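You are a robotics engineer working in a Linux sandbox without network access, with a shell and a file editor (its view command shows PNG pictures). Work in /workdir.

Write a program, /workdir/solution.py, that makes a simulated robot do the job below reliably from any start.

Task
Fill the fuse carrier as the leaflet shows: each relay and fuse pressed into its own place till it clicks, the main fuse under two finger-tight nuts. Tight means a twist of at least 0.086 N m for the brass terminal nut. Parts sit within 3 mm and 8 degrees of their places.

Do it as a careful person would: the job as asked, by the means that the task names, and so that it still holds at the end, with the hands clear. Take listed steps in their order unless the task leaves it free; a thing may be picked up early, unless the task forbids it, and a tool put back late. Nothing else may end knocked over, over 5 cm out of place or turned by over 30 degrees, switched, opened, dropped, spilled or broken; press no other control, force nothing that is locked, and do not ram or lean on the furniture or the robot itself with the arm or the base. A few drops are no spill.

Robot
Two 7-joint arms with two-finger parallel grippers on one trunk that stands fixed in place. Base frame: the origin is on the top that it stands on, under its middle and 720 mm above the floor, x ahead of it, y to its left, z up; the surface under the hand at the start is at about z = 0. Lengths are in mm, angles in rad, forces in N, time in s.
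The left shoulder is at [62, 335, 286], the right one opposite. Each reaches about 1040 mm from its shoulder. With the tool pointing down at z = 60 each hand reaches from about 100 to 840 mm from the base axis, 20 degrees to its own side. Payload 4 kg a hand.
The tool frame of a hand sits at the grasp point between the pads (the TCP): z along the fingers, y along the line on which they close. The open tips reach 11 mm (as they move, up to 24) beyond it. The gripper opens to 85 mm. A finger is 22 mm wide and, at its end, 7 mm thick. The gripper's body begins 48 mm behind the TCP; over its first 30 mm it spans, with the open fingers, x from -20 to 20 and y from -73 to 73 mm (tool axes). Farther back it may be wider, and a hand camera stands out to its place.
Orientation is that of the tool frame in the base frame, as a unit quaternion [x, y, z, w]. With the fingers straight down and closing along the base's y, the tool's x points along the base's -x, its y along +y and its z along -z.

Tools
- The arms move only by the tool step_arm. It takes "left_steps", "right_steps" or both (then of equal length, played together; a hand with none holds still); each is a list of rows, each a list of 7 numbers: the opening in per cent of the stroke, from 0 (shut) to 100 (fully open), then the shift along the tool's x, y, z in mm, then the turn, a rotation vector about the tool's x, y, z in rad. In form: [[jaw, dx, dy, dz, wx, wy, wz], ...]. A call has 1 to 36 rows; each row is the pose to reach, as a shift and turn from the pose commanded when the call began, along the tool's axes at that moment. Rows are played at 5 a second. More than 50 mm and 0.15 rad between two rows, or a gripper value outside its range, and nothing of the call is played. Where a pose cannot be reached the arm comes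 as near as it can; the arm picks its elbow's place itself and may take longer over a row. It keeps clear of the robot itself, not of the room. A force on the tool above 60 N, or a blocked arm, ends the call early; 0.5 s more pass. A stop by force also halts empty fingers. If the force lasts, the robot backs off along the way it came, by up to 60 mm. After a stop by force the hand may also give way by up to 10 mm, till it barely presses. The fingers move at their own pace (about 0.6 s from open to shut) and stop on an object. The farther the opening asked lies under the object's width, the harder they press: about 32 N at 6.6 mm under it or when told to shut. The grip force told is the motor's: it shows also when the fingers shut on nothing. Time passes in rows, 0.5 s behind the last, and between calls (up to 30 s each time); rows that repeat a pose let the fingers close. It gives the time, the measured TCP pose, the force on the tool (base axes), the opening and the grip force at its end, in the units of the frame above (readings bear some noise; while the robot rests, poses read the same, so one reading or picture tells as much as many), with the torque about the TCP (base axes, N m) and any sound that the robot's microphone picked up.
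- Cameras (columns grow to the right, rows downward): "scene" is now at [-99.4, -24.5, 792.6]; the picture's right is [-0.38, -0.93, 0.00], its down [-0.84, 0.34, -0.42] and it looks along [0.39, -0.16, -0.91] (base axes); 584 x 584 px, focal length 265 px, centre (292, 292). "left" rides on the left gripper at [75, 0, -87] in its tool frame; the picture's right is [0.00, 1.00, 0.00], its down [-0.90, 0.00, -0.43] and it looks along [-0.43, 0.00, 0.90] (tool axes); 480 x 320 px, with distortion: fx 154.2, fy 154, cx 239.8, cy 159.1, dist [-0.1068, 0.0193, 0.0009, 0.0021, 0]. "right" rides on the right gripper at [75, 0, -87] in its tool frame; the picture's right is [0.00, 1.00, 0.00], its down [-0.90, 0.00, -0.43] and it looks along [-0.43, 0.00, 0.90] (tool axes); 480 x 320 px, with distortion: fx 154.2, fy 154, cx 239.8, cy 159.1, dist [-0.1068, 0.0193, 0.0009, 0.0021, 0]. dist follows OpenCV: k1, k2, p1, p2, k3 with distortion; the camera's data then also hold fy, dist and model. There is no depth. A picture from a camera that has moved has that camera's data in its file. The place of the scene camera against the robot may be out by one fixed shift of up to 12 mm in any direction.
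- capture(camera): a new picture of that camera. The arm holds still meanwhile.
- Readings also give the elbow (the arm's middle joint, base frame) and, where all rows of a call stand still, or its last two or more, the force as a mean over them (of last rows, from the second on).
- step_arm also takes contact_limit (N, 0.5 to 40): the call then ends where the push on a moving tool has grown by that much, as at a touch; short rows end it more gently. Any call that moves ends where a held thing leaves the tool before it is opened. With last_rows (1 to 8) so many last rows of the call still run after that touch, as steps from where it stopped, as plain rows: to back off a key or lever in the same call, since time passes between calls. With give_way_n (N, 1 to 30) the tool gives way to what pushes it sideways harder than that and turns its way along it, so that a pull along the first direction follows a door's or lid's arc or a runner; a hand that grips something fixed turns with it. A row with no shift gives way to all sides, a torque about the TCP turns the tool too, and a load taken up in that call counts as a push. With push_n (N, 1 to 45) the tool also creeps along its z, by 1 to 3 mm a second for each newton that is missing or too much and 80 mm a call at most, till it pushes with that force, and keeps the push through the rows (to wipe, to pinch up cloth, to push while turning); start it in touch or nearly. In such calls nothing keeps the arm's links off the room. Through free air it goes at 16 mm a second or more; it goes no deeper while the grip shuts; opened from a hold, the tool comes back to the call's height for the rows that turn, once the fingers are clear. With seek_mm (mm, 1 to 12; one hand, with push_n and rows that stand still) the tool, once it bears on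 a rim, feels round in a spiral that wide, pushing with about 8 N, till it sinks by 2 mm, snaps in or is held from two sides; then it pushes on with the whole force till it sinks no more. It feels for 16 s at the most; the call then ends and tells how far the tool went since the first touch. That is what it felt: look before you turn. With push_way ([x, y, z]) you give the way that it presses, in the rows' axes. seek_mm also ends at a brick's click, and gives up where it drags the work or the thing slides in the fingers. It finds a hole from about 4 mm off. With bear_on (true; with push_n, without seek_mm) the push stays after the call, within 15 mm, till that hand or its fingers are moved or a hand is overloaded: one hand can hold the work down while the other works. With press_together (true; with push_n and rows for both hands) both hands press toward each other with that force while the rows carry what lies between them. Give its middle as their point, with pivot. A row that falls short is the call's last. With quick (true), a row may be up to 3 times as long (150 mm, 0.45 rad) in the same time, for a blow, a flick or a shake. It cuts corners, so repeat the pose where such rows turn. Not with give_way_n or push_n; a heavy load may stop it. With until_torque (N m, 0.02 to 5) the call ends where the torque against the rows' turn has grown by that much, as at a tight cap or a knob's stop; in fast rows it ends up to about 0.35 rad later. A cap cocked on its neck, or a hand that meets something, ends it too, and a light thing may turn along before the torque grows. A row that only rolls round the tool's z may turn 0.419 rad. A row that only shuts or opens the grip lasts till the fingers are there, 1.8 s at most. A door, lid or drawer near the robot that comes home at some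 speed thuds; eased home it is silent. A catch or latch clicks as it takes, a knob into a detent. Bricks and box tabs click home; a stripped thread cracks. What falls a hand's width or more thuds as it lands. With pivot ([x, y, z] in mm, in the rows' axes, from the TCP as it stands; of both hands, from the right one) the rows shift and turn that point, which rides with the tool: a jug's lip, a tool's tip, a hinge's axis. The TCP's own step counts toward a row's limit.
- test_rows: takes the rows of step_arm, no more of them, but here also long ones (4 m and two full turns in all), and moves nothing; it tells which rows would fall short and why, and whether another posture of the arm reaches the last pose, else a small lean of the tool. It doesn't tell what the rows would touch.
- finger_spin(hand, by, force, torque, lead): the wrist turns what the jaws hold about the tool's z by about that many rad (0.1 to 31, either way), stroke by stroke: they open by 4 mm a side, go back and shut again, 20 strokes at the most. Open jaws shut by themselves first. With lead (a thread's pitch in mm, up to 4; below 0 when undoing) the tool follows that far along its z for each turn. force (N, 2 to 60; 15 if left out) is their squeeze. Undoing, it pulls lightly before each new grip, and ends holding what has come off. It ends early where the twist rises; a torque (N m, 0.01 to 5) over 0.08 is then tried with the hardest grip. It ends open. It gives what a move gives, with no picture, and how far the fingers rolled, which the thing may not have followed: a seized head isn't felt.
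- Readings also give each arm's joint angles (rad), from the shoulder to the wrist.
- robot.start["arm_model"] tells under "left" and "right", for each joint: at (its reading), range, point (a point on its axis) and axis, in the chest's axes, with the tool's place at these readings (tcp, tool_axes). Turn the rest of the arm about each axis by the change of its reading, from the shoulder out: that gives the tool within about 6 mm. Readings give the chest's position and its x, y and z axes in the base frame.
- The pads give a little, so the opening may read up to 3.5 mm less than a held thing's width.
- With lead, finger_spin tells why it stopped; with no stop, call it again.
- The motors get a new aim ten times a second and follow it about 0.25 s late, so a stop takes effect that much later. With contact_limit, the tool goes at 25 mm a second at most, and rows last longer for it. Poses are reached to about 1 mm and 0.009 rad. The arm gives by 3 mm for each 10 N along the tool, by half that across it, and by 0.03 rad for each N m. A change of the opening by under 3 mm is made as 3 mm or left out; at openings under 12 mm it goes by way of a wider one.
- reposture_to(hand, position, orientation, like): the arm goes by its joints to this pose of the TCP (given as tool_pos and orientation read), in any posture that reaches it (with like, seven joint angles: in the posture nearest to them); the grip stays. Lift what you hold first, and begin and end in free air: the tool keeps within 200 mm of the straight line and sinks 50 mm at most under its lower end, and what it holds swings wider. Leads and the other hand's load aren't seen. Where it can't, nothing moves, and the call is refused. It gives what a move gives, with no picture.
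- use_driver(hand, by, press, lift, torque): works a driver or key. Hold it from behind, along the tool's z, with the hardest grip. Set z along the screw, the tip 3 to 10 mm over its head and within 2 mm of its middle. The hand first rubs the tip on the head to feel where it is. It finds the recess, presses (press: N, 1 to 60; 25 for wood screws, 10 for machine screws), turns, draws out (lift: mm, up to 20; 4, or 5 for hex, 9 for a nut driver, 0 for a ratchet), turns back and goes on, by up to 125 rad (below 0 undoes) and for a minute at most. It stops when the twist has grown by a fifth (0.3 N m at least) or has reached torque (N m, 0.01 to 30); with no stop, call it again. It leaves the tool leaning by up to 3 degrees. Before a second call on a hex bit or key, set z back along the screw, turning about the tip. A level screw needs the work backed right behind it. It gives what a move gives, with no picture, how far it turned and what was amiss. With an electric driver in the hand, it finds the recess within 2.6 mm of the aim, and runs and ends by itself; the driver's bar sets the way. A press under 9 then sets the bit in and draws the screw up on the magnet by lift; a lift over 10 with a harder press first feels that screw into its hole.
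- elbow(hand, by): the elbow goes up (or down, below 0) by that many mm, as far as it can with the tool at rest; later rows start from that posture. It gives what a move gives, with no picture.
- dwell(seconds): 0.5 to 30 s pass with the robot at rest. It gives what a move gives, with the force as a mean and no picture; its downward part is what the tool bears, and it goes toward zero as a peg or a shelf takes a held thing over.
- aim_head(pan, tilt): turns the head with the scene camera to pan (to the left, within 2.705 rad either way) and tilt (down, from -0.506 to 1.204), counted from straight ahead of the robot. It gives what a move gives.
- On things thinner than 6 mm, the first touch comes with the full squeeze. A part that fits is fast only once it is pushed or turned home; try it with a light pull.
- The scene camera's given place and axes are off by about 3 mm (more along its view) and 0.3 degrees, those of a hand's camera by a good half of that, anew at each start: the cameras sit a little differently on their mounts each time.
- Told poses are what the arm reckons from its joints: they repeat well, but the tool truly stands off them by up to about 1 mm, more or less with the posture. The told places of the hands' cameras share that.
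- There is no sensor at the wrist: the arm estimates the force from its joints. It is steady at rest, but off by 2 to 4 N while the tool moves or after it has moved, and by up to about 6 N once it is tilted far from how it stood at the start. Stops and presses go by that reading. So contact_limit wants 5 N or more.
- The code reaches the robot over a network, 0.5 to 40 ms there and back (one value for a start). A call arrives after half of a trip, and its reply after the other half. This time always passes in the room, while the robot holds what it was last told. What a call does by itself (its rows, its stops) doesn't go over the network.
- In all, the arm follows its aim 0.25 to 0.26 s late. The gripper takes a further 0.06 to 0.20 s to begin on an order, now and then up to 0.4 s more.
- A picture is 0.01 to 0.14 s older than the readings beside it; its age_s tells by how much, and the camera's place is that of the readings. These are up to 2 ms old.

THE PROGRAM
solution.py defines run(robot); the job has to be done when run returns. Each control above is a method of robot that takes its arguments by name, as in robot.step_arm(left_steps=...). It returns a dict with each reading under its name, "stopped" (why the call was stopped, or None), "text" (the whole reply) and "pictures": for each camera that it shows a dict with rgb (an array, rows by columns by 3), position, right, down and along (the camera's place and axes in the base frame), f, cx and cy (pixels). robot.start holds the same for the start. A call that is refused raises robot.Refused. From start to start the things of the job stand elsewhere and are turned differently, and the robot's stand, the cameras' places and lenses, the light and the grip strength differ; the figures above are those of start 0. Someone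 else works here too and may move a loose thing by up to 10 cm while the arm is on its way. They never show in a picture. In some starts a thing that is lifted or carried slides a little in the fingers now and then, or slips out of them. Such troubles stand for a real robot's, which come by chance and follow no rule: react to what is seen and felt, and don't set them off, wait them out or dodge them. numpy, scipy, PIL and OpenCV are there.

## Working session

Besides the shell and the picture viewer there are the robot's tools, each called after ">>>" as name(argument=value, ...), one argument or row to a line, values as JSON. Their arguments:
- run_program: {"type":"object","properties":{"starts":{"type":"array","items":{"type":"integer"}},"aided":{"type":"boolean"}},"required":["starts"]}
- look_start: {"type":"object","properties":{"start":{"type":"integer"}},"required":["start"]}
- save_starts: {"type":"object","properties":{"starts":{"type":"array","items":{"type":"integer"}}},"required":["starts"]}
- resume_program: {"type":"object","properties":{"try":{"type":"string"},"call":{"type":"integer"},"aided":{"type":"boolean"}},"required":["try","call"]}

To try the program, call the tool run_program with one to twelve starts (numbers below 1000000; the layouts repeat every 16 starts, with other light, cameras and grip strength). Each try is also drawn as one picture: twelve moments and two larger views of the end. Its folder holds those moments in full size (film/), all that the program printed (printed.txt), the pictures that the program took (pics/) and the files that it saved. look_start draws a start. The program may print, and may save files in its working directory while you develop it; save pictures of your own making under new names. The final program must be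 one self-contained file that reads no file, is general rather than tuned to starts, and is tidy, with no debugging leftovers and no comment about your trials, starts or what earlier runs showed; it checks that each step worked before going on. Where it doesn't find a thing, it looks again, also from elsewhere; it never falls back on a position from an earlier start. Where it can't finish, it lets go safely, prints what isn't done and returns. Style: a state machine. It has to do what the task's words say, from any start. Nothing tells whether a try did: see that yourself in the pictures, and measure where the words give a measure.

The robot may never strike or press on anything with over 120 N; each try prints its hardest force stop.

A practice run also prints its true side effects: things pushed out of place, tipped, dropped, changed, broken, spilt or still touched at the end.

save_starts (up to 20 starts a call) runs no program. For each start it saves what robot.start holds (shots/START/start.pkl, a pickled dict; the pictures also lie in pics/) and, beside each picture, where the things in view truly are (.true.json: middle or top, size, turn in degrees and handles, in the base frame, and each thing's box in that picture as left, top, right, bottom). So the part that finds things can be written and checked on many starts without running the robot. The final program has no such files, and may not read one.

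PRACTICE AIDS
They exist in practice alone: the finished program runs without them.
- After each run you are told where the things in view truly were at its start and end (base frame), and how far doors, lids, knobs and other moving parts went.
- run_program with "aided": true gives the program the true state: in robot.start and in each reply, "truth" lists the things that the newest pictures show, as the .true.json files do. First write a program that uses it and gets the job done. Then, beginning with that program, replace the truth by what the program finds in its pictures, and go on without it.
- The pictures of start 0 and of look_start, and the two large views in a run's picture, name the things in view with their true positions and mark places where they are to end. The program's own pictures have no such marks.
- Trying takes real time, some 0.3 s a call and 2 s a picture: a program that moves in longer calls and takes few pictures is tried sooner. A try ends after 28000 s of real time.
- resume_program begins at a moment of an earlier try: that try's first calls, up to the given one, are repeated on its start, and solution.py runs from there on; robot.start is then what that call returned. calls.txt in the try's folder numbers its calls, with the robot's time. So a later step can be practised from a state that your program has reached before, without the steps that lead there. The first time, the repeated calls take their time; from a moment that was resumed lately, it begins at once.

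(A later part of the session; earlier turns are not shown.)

```bash
cd /workdir; cat src/10_base.py src/15_shapes.py src/45_arm.py
```

```text
"""Fills the fuse carrier as its leaflet shows.

Lengths are in mm, angles in rad, forces in N; poses are 4 x 4 matrices in the base frame.
"""
import functools
import itertools
import math
import re

import cv2
import numpy as np
from scipy import ndimage
from scipy.optimize import least_squares
from scipy.spatial.transform import Rotation

HANDS = ("left", "right")
X, Y, Z = np.eye(3)
DOWN = np.diag([-1.0, 1.0, -1.0])


class Trouble(Exception):
    """A step didn't work out; the message says how that showed."""


# ---------------------------------------------------------------- poses

def unit(v):
    v = np.asarray(v, float)
    return v / np.linalg.norm(v)


def turn(vector):
    return cv2.Rodrigues(np.array(vector, float))[0]


def turn_of(rotation):
    return Rotation.from_matrix(rotation).as_rotvec()


def turn_onto(a, b):
    """The least rotation that takes direction a to direction b."""
    axis = np.cross(a, b)
    if np.linalg.norm(axis) < 1e-9:
        axis = np.cross(a, np.eye(3)[np.abs(a).argmin()])
    return turn(unit(axis) * math.acos(np.clip(np.dot(unit(a), unit(b)), -1, 1)))


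def pose(position=(0, 0, 0), rotation=np.eye(3)):
    matrix = np.eye(4)
    matrix[:3, :3], matrix[:3, 3] = rotation, position
    return matrix


def inverse(matrix):
    return pose(-matrix[:3, :3].T @ matrix[:3, 3], matrix[:3, :3].T)


def moved(matrix, shift):
    return pose(matrix[:3, 3] + shift, matrix[:3, :3])


def backed(tool, distance):
    """A tool pose drawn back along its fingers."""
    return moved(tool, -distance * tool[:3, 2])


def rolled_by(matrix, angle):
    """A pose turned about its own z."""
    return matrix @ pose(rotation=spins(angle, 2))


def twisted(matrix, vector):
    """A pose turned about its own origin by a rotation vector in the outer axes."""
    return pose(matrix[:3, 3], turn(vector) @ matrix[:3, :3])


def apply(matrix, points):
    return np.asarray(points, float) @ matrix[:3, :3].T + matrix[:3, 3]


def apart(a, b):
    """Distance and angle between two poses."""
    cosine = (np.trace(a[:3, :3].T @ b[:3, :3]) - 1) / 2
    return np.linalg.norm(a[:3, 3] - b[:3, 3]), math.acos(min(1.0, max(-1.0, cosine)))


def between(a, b, share):
    step = turn(share * turn_of(a[:3, :3].T @ b[:3, :3]))
    return pose(a[:3, 3] + share * (b[:3, 3] - a[:3, 3]), a[:3, :3] @ step)


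def wrap(angle):
    return (angle + math.pi) % (2 * math.pi) - math.pi


def spins(angles, axis):
    """Stack of rotations about the y (1) or z (2) axis."""
    c, s = np.cos(angles), np.sin(angles)
    out = np.zeros(np.shape(angles) + (3, 3))
    i, j = (axis + 1) % 3, (axis + 2) % 3
    out[..., axis, axis] = 1
    out[..., i, i] = out[..., j, j] = c
    out[..., j, i], out[..., i, j] = s, -s
    return out


# ---------------------------------------------------------------- shapes

class Solid:
    """A box, or with a radius a cylinder about its frame's z."""

    def __init__(self, frame, half, radius=0.0, material=None):
        self.frame, self.half, self.radius, self.material = frame, np.array(half, float), radius, material

    def placed(self, frame):
        return Solid(frame @ self.frame, self.half, self.radius, self.material)

    def corners(self, margin=0.0):
        if self.radius:
            angles = np.arange(12) * math.pi / 6
            ring = (self.radius + margin) * np.c_[np.cos(angles), np.sin(angles)]
        else:
            ring = (self.half[:2] + margin) * [(-1, -1), (1, -1), (1, 1), (-1, 1)]
        height = self.half[2] + margin
        return apply(self.frame, np.c_[np.vstack([ring, ring]), np.repeat([-height, height], len(ring))])


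def block(x, y, half_x, half_y, low, high, material=None):
    return Solid(pose((x, y, (low + high) / 2)), (half_x, half_y, (high - low) / 2), 0, material)


def disc(x, y, radius, low, high, material=None):
    return Solid(pose((x, y, (low + high) / 2)), (0, 0, (high - low) / 2), radius, material)


def rod(start, end, radius):
    span = np.subtract(end, start)
    return Solid(pose(start + span / 2, turn_onto(Z, span)), (0, 0, np.linalg.norm(span) / 2), radius)


def placed(solids, frame):
    return [solid.placed(frame) for solid in solids]


class Bulk:
    """Many solids, for distance queries."""

    def __init__(self, solids):
        self.solids = solids
        frames = np.array([solid.frame for solid in solids]).reshape(-1, 4, 4)
        self.axes = frames[:, :3, :3].transpose(1, 2, 0).astype(np.float32)
        self.origins = np.einsum("bi,bij->jb", frames[:, :3, 3], frames[:, :3, :3]).astype(np.float32)
        self.halves = np.array([solid.half for solid in solids], np.float32).reshape(-1, 3).T
        self.radii = np.array([solid.radius for solid in solids], np.float32)

    def distances(self, points, which=slice(None)):
        """A table of the distances from points to solids."""
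        points, axes = np.reshape(points, (-1, 3)).astype(np.float32), self.axes[:, :, which]
        local = (points @ axes.reshape(3, -1)).reshape(len(points), 3, axes.shape[2])
        out = np.maximum(np.abs(local - self.origins[:, which]) - self.halves[:, which], 0) ** 2
        return np.sqrt(np.maximum(np.sqrt(out[:, 0] + out[:, 1]) - self.radii[which], 0) ** 2 + out[:, 2])

    def distance(self, points):
        """Each point's distance from the nearest solid; zero inside one."""
        return self.distances(points).min(axis=1, initial=1e4).reshape(np.shape(points)[:-1])

    def near(self, point, reach):
        return Bulk([solid for solid, far in zip(self.solids, self.distances(point)[0]) if far < reach])


class Kind:
    """A sort of part. Its frame sits in the middle of its outer box, turned as in the carrier."""

    def __init__(self, name, solids, marks, rests, seat, entry, symmetry):
        self.name, self.solids = name, solids
        self.marks = marks          # flat patches on it: holes and print
        self.rests = rests          # the directions that may point up when it lies; the likeliest comes first
        self.seat = seat            # height of its middle over the carrier's top when it is home
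        self.entry = entry          # how far it sinks from the rim of its place
        self.symmetry = symmetry    # how many turns about z fit the place
        self.corners = np.vstack([solid.corners() for solid in solids])
        core = np.vstack([solid.corners() for solid in solids if solid.material != "metal"])
        self.low, self.high = core.min(axis=0), core.max(axis=0)


MAIN = Kind("main fuse",
            [block(0, 0, 12.7, 9.5, -6.5, 6.5, "body")]
            + [block(x, 0, 10.8, 8, -3.3, -1.8, "metal") for x in (-23.5, 23.5)],
            [disc(x, 0, 4.6, -3.3, -1.8, "hole") for x in (-25.4, 25.4)], (Z, Y), 8.6, 16.2, 2)
NUT = Kind("nut", [disc(0, 0, 7.1, -3.5, 5.5, "body"), disc(0, 0, 8.5, -5.5, -3.5, "body")],
           [], (Z, -Z, X), 12.6, 14.4, 2)
RELAY = Kind("relay",
             [block(0, 0, 14, 14, -7.5, 18.5, "body"), block(8, 0, 0.4, 3.15, -18.5, -7.5, "metal")]
             + [block(x, y, 3.15, 0.4, -18.5, -7.5, "metal") for x, y in ((0, 8.4), (0, -8.4), (-8.4, 0))],
             [], (-Y, X, Z, -Z), 7.5, 11.0, 1)
CARTRIDGE = Kind("cartridge fuse", [block(0, 0, 6, 7, -13.5, 11.3, "body"), block(0, 0, 6, 7, 11.3, 13.5, "cap")],
                 [], (X, Y, Z, -Z), -1.0, 14.5, 2)
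BLADE = Kind("blade fuse",
             [block(0, 0, 14.6, 4.5, -4.5, 17.1, "body")]
             + [block(x, 0, 4, 0.4, -17.1, -4.5, "metal") for x in (-8, 8)], [], (-Y, X, Z, -Z), 4.5, 12.6, 2)

# The leaflet's steps in their order: kind, colour and place (x ahead, y to the left) on the carrier.
LEAFLET = (
    [(MAIN, "red", 0, -107.5), (NUT, "brass", -25.4, -107.5), (NUT, "brass", 25.4, -107.5)]
    + [(RELAY, colour, 40, 76 - 45 * i) for i, colour in enumerate(("black", "grey", "black", "blue"))]
    + [(CARTRIDGE, colour, 45 - 45 * i, 119) for i, colour in enumerate(("pink", "green", "yellow"))]
    + [(BLADE, colour, -35, 81 - 23 * i)
       for i, colour in enumerate(("green", "yellow", "red", "orange", "yellow", "blue", "green"))])
SORTS = list(dict.fromkeys((kind, colour) for kind, colour, _, _ in LEAFLET))

# The carrier's frame lies in the middle of its top. Openings are x, y and their half sizes.
CARRIER_HEIGHT = 42.0
OPENINGS = np.array(
    [(x, y, 7, 8) for kind, _, x, y in LEAFLET if kind is CARTRIDGE]
    + [(x + dx, y + dy, hx, hy) for kind, _, x, y in LEAFLET if kind is RELAY
       for dx, dy, hx, hy in ((0, 8.4, 4.4, 1.7), (0, -8.4, 4.4, 1.7), (8, 0, 1.7, 4.4), (-8.4, 0, 4.4, 1.7))]
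    + [(x + dx, y, 5.3, 1.7) for kind, _, x, y in LEAFLET if kind is BLADE for dx in (-8, 8)])
HOUSING = block(0, 0, 68.5, 135, -36, 0)
STUDS = [disc(x, y, radius, 0, high) for kind, _, x, y in LEAFLET if kind is NUT
         for radius, high in ((9, 5), (4, 21.5))]
CABLE = np.array([(64, 50, -12), (88, 44, -14), (108, 22, -20), (118, 0, -24), (120, -42, -24)], float)
CARRIER = ([HOUSING, block(0, 0, 71.5, 157, -42, -36)]
           + [disc(x, y, 6, -36, -31) for x in (-58, 58) for y in (-147, 147)]
           + [rod(a - 3 * unit(b - a), b + 3 * unit(b - a), 9) for a, b in zip(CABLE, CABLE[1:])])

# The rack's frame lies in the middle of its top, the leaflet's in the middle of its foot.
RACK = block(0, 0, 56.5, 83, -18, 0)
RACK_HEIGHT = 18.0
SHEET_SLOPE = pose(rotation=turn(-0.94 * Y))
SHEET = block(160, 0, 172, 224, -6, 6).placed(SHEET_SLOPE)
LEAFLET_STAND = [SHEET, block(120, 0, 75, 224, 0, 60), block(160, 0, 35, 224, 60, 170)]

# The robot's own post and mast, in the base frame.
POST = [disc(0, 0, 49, 0, 40), block(-16, 0, 95, 24, 40, 106), rod((-30, 0, 100), (-140, 0, 740), 40),
        block(-150, 0, 70, 100, 740, 850)]

CAMERA_MOUNT = pose((75, 0, -87.2), Rotation.from_matrix(
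    np.array([Y, (-0.9026, 0, -0.4305), (-0.4305, 0, 0.9026)]).T).as_matrix())
FULL_GAP = 85.0
PAD_HALF = 11.0


def tip_reach(gap):
    """How far the finger tips stand beyond the TCP at an opening."""
    return math.sqrt(57.5 ** 2 - (gap / 2 - 5.7) ** 2) - 33


@functools.lru_cache(maxsize=None)
def hand_solids(gap):
    """The gripper and its camera in the tool frame; the fingers come first."""
    tip, half = tip_reach(gap), gap / 2
    finger = [(11, half, half + 7.5, tip - 5, tip), (11, half, half + 12.5, tip - 31, tip - 5),
              (14, half, half + 22, tip - 38, tip - 31), (20, half, half + 35, tip - 48, tip - 38),
              (20, min(half, 10), min(half + 50, 66 + 0.11 * gap), -48, tip - 48)]
    return ([block(0, side * (inner + outer) / 2, x, (outer - inner) / 2, low, high)
             for x, inner, outer, low, high in finger for side in (-1, 1)]
            + [block(0, 0, 20, 66 + 0.1 * gap, -85, -48), block(0, 0, 22, 45, -100, -85), block(0, 0, 41, 45, -145, -100),
               block(-41, 0, 14, 19, -119, -81), block(55, 0, 15, 8, -125, -100), block(86, 0, 18, 14, -114, -80)])


@functools.lru_cache(maxsize=None)
def hand_bulk(gap):
    return Bulk(hand_solids(gap))


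@functools.lru_cache(maxsize=None)
def hand_skin(gap):
    """Points on the hand's skin, closest on the fingers, with the extra room that each of them wants.

    They are sorted into cells, for which the middles and reaches are given as well.
    """
    points = []
    for solid in hand_solids(gap):
        step = 3.7 if solid.frame[2, 3] > tip_reach(gap) - 31 else 11
        axes = [np.linspace(-half, half, math.ceil(2 * half / step) + 1) for half in solid.half]
        grid = np.stack(np.meshgrid(*axes), axis=-1).reshape(-1, 3)
        points.append(apply(solid.frame, grid[(np.abs(grid) == solid.half).any(axis=1)]))
    points = np.vstack(points)
    extra = np.clip(0.15 * (tip_reach(gap) - points[:, 2] - 35), 0, 12)
    size = np.where(extra > 0, 50, 13)[:, None]
    middles, cell = np.unique((np.floor(points / size) + 0.5) * size, axis=0, return_inverse=True)
    cell = cell.ravel()
    reaches = ndimage.maximum(np.linalg.norm(points - middles[cell], axis=1) + extra, cell, range(len(middles)))
    return points, extra, cell, middles, reaches


def hand_clearance(tool, gap, bulk, enough=3.5):
    """How much room the hand has in a pose, up to what is enough."""
    points, extra, cell, middles, reaches = hand_skin(round(gap))
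    close = bulk.distances(apply(tool, middles)) < reaches[:, None] + enough
    rows = close.any(axis=1)[cell]
    if not rows.any():
        return enough
    return min(enough, (bulk.distances(apply(tool, points[rows]), close.any(axis=0)).min(axis=1) - extra[rows]).min())


# ---------------------------------------------------------------- moving the arms

# Balls that enclose an arm: shares of the upper arm and forearm, and places in the tool frame, with their radii.
UPPER_BALLS = np.array([(0.45, 58), (0.6, 58), (0.74, 58), (0.87, 58), (1.0, 62)])
FORE_BALLS = np.array([(0.25, 52), (0.5, 48), (0.75, 48), (1.0, 52)])
WRIST_BALLS = np.array([(0, 0, -255, 48), (0, 0, -200, 50), (30, 0, -175, 42)], float)
HAND_BALLS = np.array([(0, 0, -120, 60), (86, 0, -97, 29), (-40, 0, -100, 28), (0, 45, -62, 41), (0, -45, -62, 41),
                       (0, 32, -25, 32), (0, -32, -25, 32), (0, 20, 8, 25), (0, -20, 8, 25), (0, 0, 28, 33)], float)
BALL_RADII = np.concatenate([UPPER_BALLS[:, 1], FORE_BALLS[:, 1], WRIST_BALLS[:, 3], HAND_BALLS[:, 3]])
LINKS = slice(0, len(BALL_RADII) - len(HAND_BALLS))
HAND = slice(LINKS.stop, None)
TRAVEL_MARGIN = 14.0
STROKE = 2.4                # how far the hand turns a nut with one grip


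def travel_cost(a, b):
    """About the time for a move by the joints."""
    span = np.abs(a - b)
    return 0.7 * span.max(axis=-1) + 0.1 * span.sum(axis=-1)


def joint_path(a, b):
    """Postures along a move by the joints, close enough for no part of the arm to jump."""
    return np.linspace(a, b, math.ceil(np.abs(b - a) @ (14, 14, 11, 11, 6, 6, 2)) + 2)


def shortened(waypoints, free):
    """A path without the waypoints that it can do without, and with the others drawn in."""
    for _ in range(3):
        i = 1
        while i < len(waypoints) - 1:
            before, after = waypoints[i - 1], waypoints[i + 1]
            inward = 0.7 * waypoints[i] + 0.15 * (before + after)
            if free(before, after):
                del waypoints[i]
                continue
            if free(before, inward) and free(inward, after):
                waypoints[i] = inward
            i += 1
    return waypoints


class Station:
    """The postures in which an arm can go straight through some poses, each row with its cost."""

    def __init__(self, arm, poses, postures, costs):
        self.arm, self.poses, self.postures, self.costs = arm, poses, postures, costs

    def __bool__(self):
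        return len(self.costs) > 0

    def costs_from(self, joints):
        return self.costs + travel_cost(joints[..., None, :], self.postures[:, 0])

    def cost(self):
        return self.costs_from(self.arm.joints).min()

    def only(self, rows):
        return Station(self.arm, self.poses, self.postures[rows], self.costs[rows])


class Arm:
< truncated lines 359-431 >
...joints[:, 3] > 0.25), cost, np.inf)

    def station(self, poses, bulk=None):
        """The ways to stand at the first of some poses so that straight moves reach the others."""
        postures, costs = None, None
        for tool in reversed(poses):
            joints = self.chain.postures(tool)
            if not len(joints):
                return Station(self, poses, np.zeros((0, len(poses), 7)), np.zeros(0))
            cost = self.discomfort(joints)
            if bulk is not None:
                room = self.clearance(joints, bulk, LINKS)
                cost = np.where(room > 4, cost + np.maximum(30 - room, 0) / 20, np.inf)
            if postures is None:
                postures, costs = joints[:, None], cost
            else:
                jump = (np.abs(joints[:, None] - postures[:, 0]) * (1, 1, 1, 1, 1, 1, 0.3)).max(axis=-1)
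                nearest = jump.argmin(axis=1)
                jump = jump.min(axis=1)
                costs = np.where(jump < 0.7, np.maximum(costs[nearest], cost) + jump, np.inf)
                postures = np.concatenate([joints[:, None], postures[nearest]], axis=1)
        return Station(self, poses, postures, costs).only(np.isfinite(costs))

    def room_table(self, joints, bulk):
        """All the distances that a stack of postures has to keep; a load stays low and over the bench."""
        balls = self.balls(joints)
        room = bulk.distances(balls).reshape(*balls.shape[:2], -1) - BALL_RADII[:, None]
        room = np.c_[room.reshape(len(joints), -1), self.own_room(balls)]
        if self.load:
            tcp, (low, high) = self.chain.forward(joints)[2], self.rig.room.bench
            room = np.c_[room, tcp[:, :2] - low - 60, high - 150 - tcp[:, :2], 450 - tcp[:, 2]]
        return room

    def route(self, goal, bulk):
        """Waypoints of a free path by the joints, or None. Two trees of postures grow till they meet.

        What is closer than the margin at either end may only fall back from there.
        """
        ends = np.array([self.joints, goal])
        at_ends = self.room_table(ends, bulk)

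        def free(a, b):
            path = joint_path(a, b)
            away = np.abs(path - ends[:, None]).max(axis=2, keepdims=True)
            needed = np.minimum((at_ends[:, None] - 2 + 15 * away).min(axis=0), TRAVEL_MARGIN)
            return bool((self.room_table(path, bulk) >= needed).all())

        if free(*ends):
            return list(ends)
        trees = [[[ends[0]]], [[ends[1]]]]
        for count in range(500):
            spread = min(0.2 + count / 300, 1.0) * np.array([1, 1, 1, 1, 1, 1, 0.4])
            aim = self.random.normal(ends[0] + self.random.uniform(-0.2, 1.2) * (ends[1] - ends[0]), spread)
            aim = np.clip(aim, self.chain.range[:, 0] + 0.12, self.chain.range[:, 1] - 0.12)
            branches = []
            for tree, reach in zip(trees[::1 - 2 * (count % 2)], (0.5, 9)):
                branch = tree[travel_cost(np.array([branch[-1] for branch in tree]), aim).argmin()]
                aim = branch[-1] + (aim - branch[-1]) * min(1, reach / np.abs(aim - branch[-1]).max())
                if not free(branch[-1], aim):
                    break
                tree.append(branch + [aim])
                branches.append(tree[-1])
            else:
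                first, second = branches[::1 - 2 * (count % 2)]
                return shortened(first + second[-2::-1], free)
        return None

    def obstacles(self):
        return Bulk(self.rig.room.bounds() + self.rig.room.fixtures() + self.other.solids() + [
            Solid(thing.frame, np.ptp(thing.kind.corners, axis=0) / 2)
            for thing in self.rig.room.loose + list(self.rig.room.fitted.values())])

    # ------------------------------------------------ moving

    def follow(self, waypoints):
        """Moves by the joints, in stretches over which the tool keeps near a straight line."""
        for path in map(joint_path, waypoints, waypoints[1:]):
            _, _, tcp, rotation = self.chain.forward(path)
            i = 0
            while i < len(path) - 1:
                for j in range(len(path) - 1, i, -1):
                    stray = np.linalg.norm(tcp[i:j + 1] - np.linspace(tcp[i], tcp[j], j - i + 1), axis=1).max()
                    if stray < 150 and tcp[i:j + 1, 2].min() > min(tcp[i, 2], tcp[j, 2]) - 30:
                        break
                self.rig.call("reposture_to", hand=self.hand, position=tcp[j].tolist(), like=path[j].tolist(),
                              orientation=Rotation.from_matrix(rotation[j]).as_quat().tolist())
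                self.aim, i = pose(tcp[j], rotation[j]), j
                if self.rig.stopped or np.abs(self.joints - path[j]).max() > 0.5:
                    self.aim = self.tool
                    raise Trouble(f"the {self.hand} arm didn't get there: {self.rig.stopped or 'another posture'}")
                self.check_hold()

    def make_way(self, solids, wanted):
        """Draws back toward its own side, so that some solids have the wanted room or as much as may be."""
        bulk, avoid, now = self.obstacles(), Bulk(solids), self.joints
        room = self.clearance(now, avoid)[0]
        if room > wanted / 2:
            return
        goals = []
        for azimuth, radius, height in self.random.uniform((-0.1, 280, -60), (1.6, 560, 160), (14, 3)):
            offset = (radius * math.cos(azimuth), self.side * radius * math.sin(azimuth), height)
            goals.append(self.chain.postures(pose(self.chain.shoulder + offset, DOWN)))
        goals = np.vstack(goals)
        goals[:, 6] = np.clip(now[6], -2.5, 2.5)
        goals = goals[np.argsort(travel_cost(goals, now))[:400]]
        goals = np.vstack([now + share * (goals - now) for share in (0.35, 0.65, 1)])
        rooms = self.clearance(goals, avoid)
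        costs = self.discomfort(goals) + travel_cost(goals, now) + np.maximum(wanted - rooms, 0) / 12
        costs[(rooms < max(room, 0) + 10) | (self.clearance(goals, bulk) < 30)] = np.inf
        for row in np.argsort(costs)[:30:10]:
            waypoints = np.isfinite(costs[row]) and self.route(goals[row], bulk)
            if waypoints:
                return self.follow(waypoints)

    def fits_beside(self, postures, bulk):
        """Whether the arm keeps off some solids in a stack of postures, be it narrowly with its hand."""
        _, _, tcp, rotation = self.chain.forward(postures[0])
        return (self.clearance(postures, bulk, LINKS).min() > 10
                and hand_clearance(pose(tcp[0], rotation[0]), self.gap, bulk, 9) > 8)

    def travel(self, station, alone=False):
        """Goes through free air to a station's first pose. The other arm makes way unless it has to stay."""
        crowding = self.clearance(station.postures[:, 0], Bulk(self.other.solids()), LINKS)
        order = np.argsort(station.costs_from(self.joints) + np.where(crowding < 15, 9 if alone else 1, 0))
        for attempt, share in enumerate((0, 0, 0.1, 0.25, 0.5)):
            postures = station.postures[order[int(share * len(order))]]
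            if attempt == 1 and not self.load:
                self.make_way(self.other.solids(), 200)
            if not alone:
                swept = np.linspace(self.joints, postures[0], 7)[4:]
                self.other.make_way([solid for joints in (*swept, postures[-1]) for solid in self.solids(joints)], 80)
            waypoints = self.fits_beside(postures, Bulk(self.other.solids())) and self.route(postures[0], self.obstacles())
            if waypoints:
                return self.follow(waypoints)
        raise Trouble(f"the {self.hand} arm finds no free way")

    def rows_to(self, target, pace):
        distance, angle = apart(self.aim, target)
        count, back = min(max(1, math.ceil(max(distance / pace, angle / 0.13))), 32), inverse(self.aim)
        steps = [back @ between(self.aim, target, k / count) for k in range(1, count + 1)]
        return [[100 * self.opening / FULL_GAP, *step[:3, 3].tolist(), *turn_of(step[:3, :3]).tolist()] for step in steps]

    def move(self, target=None, opening=None, pace=40.0, hold=1, **options):
        """Moves the tool on a straight line. Tells whether the call was stopped."""
        if opening is not None:
            self.opening = float(min(opening, FULL_GAP))
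        target = self.aim if target is None else target
        rows = self.rows_to(target, pace)
        self.rig.call("step_arm", **{f"{self.hand}_steps": rows + rows[-1:] * hold}, **options)
        strayed = self.rig.stopped or "push_n" in options or apart(self.tool, target)[0] > 12
        self.aim = self.tool if strayed else target
        self.check_hold()
        return bool(self.rig.stopped)

    def reach(self, target, **options):
        """A straight move that has to arrive."""
        self.move(target, **options)
        distance, angle = apart(self.tool, target)
        if distance > 2.5 or angle > 0.04:
            raise Trouble(f"the {self.hand} hand ended {distance:.0f} mm from its aim: {self.rig.stopped}")

    def trim(self, target):
        """Takes out what the tool falls short of a pose."""
        self.reach(target, hold=2)
        for _ in range(2):
            error = target[:3, 3] - self.tool[:3, 3]
            if np.linalg.norm(error) > 0.45:
                self.move(moved(self.aim, error), hold=2)

    def push(self, force, **options):
        """Presses straight down."""
        self.move(hold=9, push_n=force, push_way=(-self.aim[2, :3]).tolist(), **options)

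    def stroke(self, lead, torque):
        """Turns what lies between the fingers by one stroke and opens; tells how far they rolled."""
        self.rig.call("finger_spin", hand=self.hand, by=STROKE, lead=lead, torque=torque)
        self.aim, self.opening = self.tool, self.gap
        rolled = re.search(r"fingers rolled: *([-\d.]+)", self.rig.readings["text"])
        return float(rolled.group(1)) if rolled else 0.0

    def close_on(self, tool, opening, grasp):
        """From a stand-off, goes to a grasp and shuts the fingers; they have to meet the part's width."""
        self.move(opening=opening)
        self.retreat = [self.aim]
        if self.move(tool, pace=6, contact_limit=8):
            short = apart(self.tool, tool)[0]
            if short > 3:
                raise Trouble(f"the fingers touch something {short:.0f} mm short of the part")
            self.move(moved(self.aim, 0.8 * unit(self.retreat[0][:3, 3] - tool[:3, 3])))
        self.move(opening=0, hold=2)
        gap = self.gap
        if gap < 5 or abs(gap - grasp.width) > (12 if grasp.rough else 4.6 if grasp.width == NUT.high[0] * 2 else 2.5):
            self.move(opening=opening)
            raise Trouble(f"the fingers shut at {gap:.0f} mm, not at {grasp.width:.0f}")

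    def let_go(self, opening):
        self.load = None
        self.move(opening=opening, hold=2)
        self.withdraw()

    def withdraw(self):
        """Goes back out of the narrow place that the hand is in."""
        while self.retreat:
            self.move(self.retreat.pop(0), pace=25)

    def check_hold(self):
        if self.load and self.gap < 5:
            raise Trouble(f"the {self.load.name} has left the fingers")
        if self.load:
            self.load.frame = self.tool @ self.grip

    def take(self, thing, frame):
        """Notes that the shut fingers hold a part, which they have centred and squared between them."""
        grip = inverse(self.tool) @ frame
        if thing.kind is not NUT:
            across = grip[:3, np.abs(grip[1, :3]).argmax()]
            grip = twisted(grip, turn_of(turn_onto(across, np.sign(across[1]) * Y)))
        grip[1, 3] -= apply(grip, (thing.kind.low + thing.kind.high) / 2)[1]
        self.load, self.grip = thing, grip
        self.check_hold()

    def picture(self):
        return self.rig.robot.capture(camera=self.hand)["pictures"][self.hand]

    def look(self):
        return self.rig.view(self.picture(), self)

    def look_twice(self, target):
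        """Two views of a point, with the hand turned about its fingers between them."""
        self.move(hold=2)
        views, bulk = [self.look()], self.obstacles()

        def room(roll):
            joints = self.joints + np.append(np.zeros(6), roll * self.chain.sign[6])
            turned = [rolled_by(self.aim, roll * share) for share in (0.33, 0.67, 1)]
            least = min(20 * self.chain.slack(joints)[6], *(hand_clearance(tool, self.gap, bulk, 8) for tool in turned))
            return least * (1 - 0.6 * self.rig.room.hidden(target, turned[-1]))

        roll = max((0.7, -0.7, 0.4, -0.4), key=room)
        self.move(rolled_by(self.aim, roll) if room(roll) > 2 else backed(self.aim, 40), hold=3)
        return views + [self.look()]


class Rig:
    """The robot: its latest readings, its arms and the room that it knows."""

    def __init__(self, robot):
        self.robot, self.readings = robot, dict(robot.start)
        self.arms = [Arm(self, hand) for hand in HANDS]
        self.room = Room([arm.chain.shoulder for arm in self.arms])
        self.clicks = 0

    @property
    def stopped(self):
        return self.readings.get("stopped")

    def call(self, name, **arguments):
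        try:
            self.readings.update(getattr(self.robot, name)(**arguments))
        except self.robot.Refused as refusal:
            raise Trouble(f"{name} was refused: {refusal}") from None
        self.clicks += bool(re.search(r"heard:.*(snap|click)", self.readings["text"]))

    def view_as_at(self, owner, picture, readings):
        """The view of a picture that was taken at earlier readings."""
        now, self.readings = self.readings, readings
        view, self.readings = self.view(picture, owner), now
        return view

    def view(self, picture, owner=None):
        """A picture, with what the robot hides in it marked and, once the room is known, its colours sorted."""
        view = View(picture, owner.mount_error if owner else np.eye(4))
        behind = []
        view.free &= 1 - view.cover(POST[:3] + self.room.columns, 3)
        for arm in self.arms:
            solids = arm.solids()
            links, hand = (solids[:2], solids[4:-4]) if arm is owner else (solids[:4], solids[4:])
            if arm.load:
                side = apply(inverse(arm.tool), view.eye)[1]
                far = [finger for finger, sign in zip(hand[:6], (-1, 1) * 3) if sign * side < arm.gap / 2]
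                hand, behind = [solid for solid in hand if solid not in far], behind + far
            view.free &= 1 - (view.cover(links, 3) | view.cover(hand, 0.5 if arm is owner or arm.load else 3))
        if owner:
            view.expect(self.room, behind)
            top = (greenness(view.rgb) > 0.06) & (view.bare > 0)
            if top.sum() > 8000 or owner.top_colour is None:
                owner.top_colour = np.median(view.rgb[top], axis=0) if top.any() else 90 * TOP_TONE
            view.tints = Tints(view, owner.top_colour)
        return view
```

```bash
cd /workdir; sed -n 60,137p src/45_arm.py; cat src/60_job.py
```

```text
class Arm:
    """One arm with its hand, its camera and what it holds."""

    def __init__(self, rig, hand):
        self.rig, self.hand = rig, hand
        self.chain = Chain(rig.readings["arm_model"][hand], np.array(rig.readings["chest position"]))
        self.side = np.sign(self.chain.shoulder[1])
        self.aim, self.opening = self.tool, self.gap
        self.mount_error = np.eye(4)
        self.load = None            # the thing that it holds
        self.grip = None            # that thing's frame in the tool frame
        self.retreat = []           # the poses by which it draws back while it is among things
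        self.top_colour = None      # the bench's colour as its camera shows it
        self.random = np.random.default_rng(0)

    def reading(self, name):
        return np.array(self.rig.readings[f"{self.hand}_{name}"], float)

    @property
    def tool(self):
        return pose(self.reading("tool_pos"), Rotation.from_quat(self.reading("orientation")).as_matrix())

    @property
    def joints(self):
        return self.reading("joint angles")

    @property
    def gap(self):
        return float(np.clip(self.reading("finger_gap"), 0, FULL_GAP))

    @property
    def other(self):
        return next(arm for arm in self.rig.arms if arm is not self)

    # ------------------------------------------------ its shape

    def balls(self, joints):
        elbow, wrist, tcp, rotation = (part[:, None] for part in self.chain.forward(joints))
        riding = np.vstack([WRIST_BALLS, HAND_BALLS])[:, :3] @ rotation[:, 0].transpose(0, 2, 1) + tcp
        upper = self.chain.shoulder + UPPER_BALLS[:, :1] * (elbow - self.chain.shoulder)
        return np.concatenate([upper, elbow + FORE_BALLS[:, :1] * (wrist - elbow), riding], axis=1)

    def solids(self, joints=None):
        """The links and the hand as they stand, or would in a posture."""
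        elbow, wrist, tcp, rotation = (part[0] for part in self.chain.forward(self.joints if joints is None else joints))
        tool = self.tool if joints is None else pose(tcp, rotation)
        upper, fore = unit(elbow - self.chain.shoulder), unit(wrist - elbow)
        links = [rod(self.chain.shoulder + 40 * upper, elbow + 50 * upper, 60),
                 rod(elbow - 45 * fore, wrist + 45 * fore, 52),
                 disc(0, 0, 50, -self.chain.hand - 45, -145).placed(tool),
                 block(35, 0, 35, 46, -190, -150).placed(tool)]
        return links + placed(hand_solids(round(self.gap)), tool)

    @staticmethod
    def own_room(balls):
        """How far the hand stays from its own upper arm."""
        spans = np.linalg.norm(balls[:, HAND, None] - balls[:, None, :len(UPPER_BALLS)], axis=-1)
        return (spans - BALL_RADII[HAND, None] - UPPER_BALLS[:, 1]).min(axis=(1, 2))

    def clearance(self, joints, bulk, which=slice(None)):
        """How far the arm stays from the solids and from itself, in each of a stack of postures."""
        balls = self.balls(joints)
        return np.minimum((bulk.distance(balls[:, which]) - BALL_RADII[which]).min(axis=1), self.own_room(balls))

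    # ------------------------------------------------ planning

    def discomfort(self, joints):
        """The cost of postures near a joint's end or a singularity, with the elbow low, or far across."""
        slack = self.chain.slack(joints)
        cost = 3 * np.maximum(0.4 - slack, 0).sum(axis=1) + 4 * np.maximum(0.35 - np.abs(joints[:, 5]), 0)
        cost += 2 * np.maximum(0.2 - np.abs(joints[:, 1]), 0) + 6 * np.maximum(0.6 - joints[:, 3], 0)
        elbow, wrist, _, _ = self.chain.forward(joints)
        cost += np.maximum(480 - elbow[:, 2], 0) / 150 + np.maximum(-self.side * wrist[:, 1] - 150, 0) / 250
        return np.where((slack.min(axis=1) > 0.03) & (joints[:, 3] > 0.25), cost, np.inf)

    def station(self, poses, bulk=None):
# ---------------------------------------------------------------- the job

MOST_TROUBLES = 12          # in one step
MOST_STATES = 130
PRESS_FORCE = 32.0
THREAD_PITCH = 1.25
NUT_TORQUE = 0.16           # N m; tight begins at 0.086
NUT_WIDTH = 14.5


class Job:
    """The state machine. Each state is a method that returns the next state, or None at the end."""

    def __init__(self, robot):
        self.rig = Rig(robot)
        self.room, self.arms = self.rig.room, self.rig.arms
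        self.search = self.planner = None
        self.to_do = list(range(len(LEAFLET)))
        self.step = None
        self.thing = None           # the part that the step works on
        self.grasp = None           # how it is held
        self.move = None            # the planned move that puts it home
        self.meeting = None
        self.seat = self.goal = None    # the part's frame at home and the tool's pose for it, as seen from near
        self.attempt = None         # the arm and the pose that are being tried
        self.troubles = self.states = 0
        self.checks = 0

    def run(self):
        state = self.survey
        while state:
            self.states += 1
            try:
                state = state()
                if self.states > MOST_STATES and state not in (None, self.give_up, self.next_step, self.finish):
                    state = self.give_up
            except Trouble as trouble:
                print(f"{self.title(self.step)}: {trouble}")
                self.troubles += 1
                state = self.recover

    @staticmethod
    def title(step):
        if step is None:
            return "looking round"
        kind, colour, x, y = LEAFLET[step]
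        return f"{colour} {kind.name} for ({x:.0f}, {y:.0f})"

    @property
    def holder(self):
        return next((arm for arm in self.arms if arm.load), None)

    def go(self, move):
        self.attempt = (move.arm, move.tool)
        move.arm.travel(move.station)

    # ------------------------------------------------ getting to know the room

    def survey(self):
        """Finds the bench, the carrier, the leaflet and the rack with the head's camera."""
        room, rig = self.room, self.rig
        if self.troubles:
            rig.call("aim_head", pan=0.35 * (self.troubles % 3 - 1), tilt=1.1)
            for arm in self.arms:
                arm.make_way([block(250, 0, 250, 100 + 40 * self.troubles, 0, 900)], 30)
        view = rig.view((rig.robot.capture(camera="scene") if self.troubles else rig.robot.start)["pictures"]["scene"])
        room.bench = find_bench(view)
        room.carrier = None if room.bench is None else find_carrier(view, room.bench)
        room.leaflet = None if room.carrier is None else find_leaflet(view, room)
        if room.leaflet is None:
            raise Trouble("the carrier and its leaflet don't show")
        room.rack = find_rack([view], room.carrier)
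        return self.calibrate

    def calibrate(self):
        """Each hand looks at the carrier from three sides; that fixes the carrier and the cameras' mounts."""
        room, pictures, fits = self.room, [], []
        for arm in self.arms:
            arm.mount_error = np.eye(4)
            posture, views = overhead_posture(arm, room), []
            for roll in np.array([2.1, 0, -2.1]) * math.copysign(1, arm.joints[6]):
                arm.travel(Station(arm, None, np.append(posture[:6], roll)[None, None], np.zeros(1)))
                arm.move(opening=FULL_GAP, hold=2)
                pictures.append((arm, arm.picture(), dict(self.rig.readings)))
                views.append(self.rig.view(pictures[-1][1], arm))
            sightings = [openings_in(view, room.carrier, 30) for view in views]
            if sorted(len(points) for points, _ in sightings)[1] < 8:
                raise Trouble(f"the {arm.hand} camera doesn't make out the carrier's sockets")
            carrier, arm.mount_error = fit_carrier(views, sightings, room.carrier, (20, 20, 0.7, 0.002, 0.002, 0.1),
                                                   (2, 2, 2, 0.005, 0.005, 0.005))
            fits.append(carrier)
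        carrier = between(*fits, 0.5)
        carrier = pose((*carrier[:2, 3], CARRIER_HEIGHT), turn(Z * turn_of(carrier[:3, :3])[2]))
        shift = carrier[:3, 3] - room.carrier[:3, 3]
        room.bench, room.carrier, room.leaflet = room.bench + shift[:2], carrier, moved(room.leaflet, shift)
        rack = find_rack([self.rig.view_as_at(*picture) for picture in pictures], carrier)
        room.rack = rack if rack is not None or room.rack is None else moved(room.rack, shift)
        self.search = Search(room)
        for picture in pictures:
            self.search.note(self.rig.view_as_at(*picture))
        return self.next_step

    # ------------------------------------------------ finding and taking up a part

    def next_step(self):
        self.troubles, self.states, self.attempt = 0, 0, None
        if not self.to_do:
            self.step = None
            return self.check_all
        self.step = self.to_do.pop(0)
        self.planner = Planner(self.rig, self.step)
        return self.find

    def find(self):
        """Chooses a loose part of the step's sort, or else looks at one more stretch of the bench."""
        sort = LEAFLET[self.step][:2]
        things = ([thing for thing in self.room.loose if thing.sort == sort]
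                  or [thing for thing in self.room.loose if sort in thing.others and not thing.examined])
        if things:
            self.thing = max(things, key=lambda thing: thing.merit - 0.2 * thing.failures)
            return self.inspect
        station = self.planner.lookout(*self.search.target())
        if station:
            station.arm.travel(station)
            self.search.note(station.arm.look())
        return self.find

    def inspect(self):
        """Looks at the chosen part from close by, from two sides."""
        thing = self.thing
        move = self.planner.pick(thing) if thing.kind is self.planner.kind and not thing.failures else None
        in_sight = move and self.room.hidden(thing.middle, move.station.poses[0]) < 0.3
        station = move.station if in_sight else self.planner.lookout(thing.middle, 185)
        thing.failures += 1
        if not station:
            self.room.loose.remove(thing)
            raise Trouble("no hand gets near enough to look")
        self.attempt = (station.arm, station.poses[-1])
        station.arm.travel(station)
        self.attempt = None
        views = station.arm.look_twice(thing.middle)
        self.thing = examine(views, thing, self.room)
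        self.room.loose.remove(thing)
        if self.thing:
            self.thing.examined, self.thing.failures = True, thing.failures - 1
            self.room.loose.append(self.thing)
        else:
            self.search.miss(thing.middle)
        self.search.note(views[0])
        return self.pick if self.thing in self.room.loose and self.thing.sort == LEAFLET[self.step][:2] else self.find

    def pick(self):
        """Takes the part up from above."""
        thing = self.thing
        move = self.planner.pick(thing)
        thing.failures += 1
        if not move:
            raise Trouble("there is no room to take it")
        arm = move.arm
        self.go(move)
        arm.close_on(move.tool, move.opening, move.grasp)
        self.attempt = None
        self.room.loose.remove(thing)
        self.grasp = move.grasp
        arm.take(thing, thing.frame)
        arm.withdraw()
        return self.carry

    # ------------------------------------------------ bringing it to its place

    def carry(self):
        """Decides whether the hand can put the part home, hands it over, or lays it down to take it anew."""
        arm = self.holder
        grasp = self.grasp = Grasp(inverse(arm.grip), self.grasp.width, rough=self.grasp.rough, margin=0.05)
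        self.move = self.planner.seating(arm, grasp)
        if self.move:
            return self.line_up
        for self.move in itertools.islice(self.planner.take_overs(arm, grasp), 0, 12, 4):
            self.meeting = self.planner.meeting(arm, grasp, self.move)
            if self.meeting:
                return self.hand_over
        return self.park

    def measure_grip(self, views):
        """Brings the held part's place in the fingers up to date; the holder's own view comes first."""
        arm = self.holder
        self.thing.frame = held_frame(views, self.thing, arm.tool)
        arm.take(self.thing, right_way_round(views, self.thing) if len(views) > 1 else self.thing.frame)

    def hand_over(self):
        """The other hand takes the part by its top."""
        giver, (giving, taking), thing = self.holder, self.meeting, self.thing
        taker = giver.other
        giver.travel(giving)
        taker.move(opening=self.move.grasp.width + 14)
        taker.travel(taking, alone=True)
        self.measure_grip([giver.look(), taker.look()])
        held = Grasp(inverse(giver.grip), self.grasp.width, margin=0.05)
        for move in self.planner.take_overs(giver, held):
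            distance, angle = apart(thing.frame @ move.grasp.tool, taking.poses[-1])
            if distance < 20 and angle < 0.4:
                break
        else:
            return self.carry
        taker.close_on(thing.frame @ move.grasp.tool, move.grasp.width + 14, move.grasp)
        taker.retreat, giver.load, self.grasp = [], None, move.grasp
        giver.retreat = [backed(giver.aim, STAND_OFF)]
        giver.move(opening=held.width + 11, hold=2)
        taker.take(thing, thing.frame)
        giver.withdraw()
        self.measure_grip([taker.look(), giver.look()])
        return self.carry

    def park(self):
        """Lays the part on a free spot."""
        move = self.planner.parking(self.holder, self.grasp)
        if not move:
            raise Trouble("there is no spot to lay it down")
        self.lay_down(move)
        return self.inspect

    def lay_down(self, move):
        arm = move.arm
        self.go(move)
        arm.retreat = [arm.aim]
        arm.move(moved(move.tool, -Z), pace=6, contact_limit=6)
        self.thing.failures = 0
        self.room.loose.append(self.thing)
        arm.let_go(move.opening)

    def line_up(self):
        """Over the place, measures the part in the fingers and the carrier, and comes down to just over the rim."""
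        arm, move = self.holder, self.move
        self.go(move)
        arm.move(hold=2)
        view = arm.look()
        self.measure_grip([view])
        view.free &= 1 - view.cover(self.room.fitted_solids() + self.thing.solids(), 1)
        carrier = fit_carrier([view], [openings_in(view, self.room.carrier, 0)], self.room.carrier,
                              (1.2, 1.2, 0.3, 0, 0, 0.006), np.zeros(6))[0]
        shift = (apply(carrier @ inverse(self.room.carrier), move.frame[:3, 3]) - move.frame[:3, 3]) * (1, 1, 0)
        self.seat = moved(move.frame, shift)
        self.goal = self.seat @ inverse(arm.grip)
        distance, angle = apart(self.goal, move.tool)
        if distance > 5 or angle > 0.08 or not self.planner.may_seat(Grasp(inverse(arm.grip), 0)):
            return self.carry
        arm.retreat = [moved(self.goal, Z * OVER_RIM), arm.aim]
        arm.trim(moved(self.goal, Z * (self.thing.kind.entry + 5)))
        return {MAIN: self.lay_on_studs, NUT: self.run_down}.get(self.thing.kind, self.press_home)

    # ------------------------------------------------ fitting it

    def height(self):
        """How far the held part still is over its seat."""
        return self.move.arm.tool[2, 3] - self.goal[2, 3]

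    def lower(self):
        """Goes straight down till the part touches."""
        arm = self.move.arm
        arm.move(moved(arm.aim, -Z * (self.height() + 3)), pace=2, contact_limit=6)

    def press_home(self):
        """Pushes a relay or fuse into its socket till it clicks."""
        arm, clicks = self.move.arm, self.rig.clicks
        self.lower()
        if self.rig.clicks == clicks and self.height() < self.thing.kind.entry - 2.5:
            arm.push(PRESS_FORCE)
        if self.rig.clicks == clicks:
            arm.push(PRESS_FORCE, seek_mm=4)
        if self.rig.clicks == clicks:
            raise Trouble(f"no click, {self.height():.0f} mm over the seat")
        arm.let_go(self.move.opening)
        return self.done

    def lay_on_studs(self):
        """Lowers the main fuse over both studs."""
        self.lower()
        for _ in range(3):
            if self.height() > 2:
                self.move.arm.push(12, seek_mm=4)
                self.lower()
        if self.height() > 2:
            raise Trouble(f"it stays {self.height():.0f} mm over its seat")
        self.move.arm.let_go(self.move.opening)
        return self.done

    def over_stud(self, height):
        """The tool's pose at the start of a stroke, with the finger tips on the stud's axis at a height."""
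        return backed(pose((*self.seat[:2, 3], height), self.goal[:3, :3]), tip_reach(NUT_WIDTH))

    def run_down(self):
        """Sets a nut on its stud and spins it most of the way down."""
        arm = self.move.arm
        self.lower()
        if abs(self.height() - NUT.entry + 1.5) > 4:
            raise Trouble(f"the nut touches {self.height():.0f} mm over its seat")
        arm.load, height = None, apply(arm.tool, Z * tip_reach(NUT_WIDTH))[2]
        while height > self.room.carrier[2, 3] + MAIN.seat + MAIN.high[2] + 2.5:
            arm.stroke(THREAD_PITCH, NUT_TORQUE)
            stopped, height = self.rig.stopped, height - THREAD_PITCH * STROKE / (2 * math.pi)
            arm.reach(self.over_stud(height), opening=NUT_WIDTH + 9)
            if stopped:
                break
        return self.tighten

    def tighten(self):
        """Tightens the nut by the part of it that stands over the main fuse's body, whose height is felt first.

        It counts as tight where the twist rises at once, while a finger is over that body and can't hit its side.
        """
        arm, tight = self.move.arm, False
        if not arm.move(moved(arm.aim, -Z * 12), pace=0.6, contact_limit=5):
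            raise Trouble("the fingers don't feel the main fuse")
        level = apply(arm.tool, Z * tip_reach(NUT_WIDTH))[2]
        for stroke in range(14):
            arm.trim(self.over_stud(level + 0.9))
            tight = arm.stroke(0.02, NUT_TORQUE) < 0.5 and "twist" in (self.rig.stopped or "")
            arm.move(moved(arm.aim, Z * 2), opening=NUT_WIDTH + 9)
            arm.reach(self.over_stud(level + 4.8 if tight else level + 2.5))
            if tight:
                break
        arm.move(opening=0)
        down = 5 < arm.gap < 10
        arm.let_go(NUT_WIDTH + 9)
        if not (tight and down):
            self.search.miss(self.seat[:3, 3])
            raise Trouble("the nut isn't " + ("down" if tight else "tight"))
        return self.done

    def done(self):
        self.room.fitted[self.step] = Thing(*LEAFLET[self.step][:2], self.room.place(self.step))
        return self.next_step

    # ------------------------------------------------ when things go wrong, and the end

    def recover(self):
        """Gets the hands into free air and takes the step up again where it stands."""
        if self.troubles > MOST_TROUBLES + 4:
            return self.report
        if self.attempt:
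            self.planner.shun(*self.attempt)
            self.attempt = None
        for arm in self.arms:
            if arm.load and arm.gap < 5:
                arm.load = None
                self.search.miss(arm.tool[:3, 3])
            arm.withdraw()
        if self.troubles > MOST_TROUBLES:
            return self.give_up
        if self.step is None:
            return self.check_all if self.search else self.survey
        return self.carry if self.holder else self.find

    def give_up(self):
        """Lays down what is held and leaves the step undone."""
        move = self.holder and self.planner.parking(self.holder, self.grasp)
        if move:
            self.lay_down(move)
        return self.finish if self.step is None or self.holder else self.next_step

    def check_all(self):
        return self.finish

    def finish(self):
        """Takes the hands clear of the work."""
        for arm in self.arms:
            arm.make_way(self.room.furniture(), 150)
        return self.report

    def report(self):
        missing = [self.title(step) for step in range(len(LEAFLET)) if step not in self.room.fitted]
        print("Not done: " + "; ".join(missing) if missing else "The carrier is filled.")


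def run(robot):
    Job(robot).run()
```

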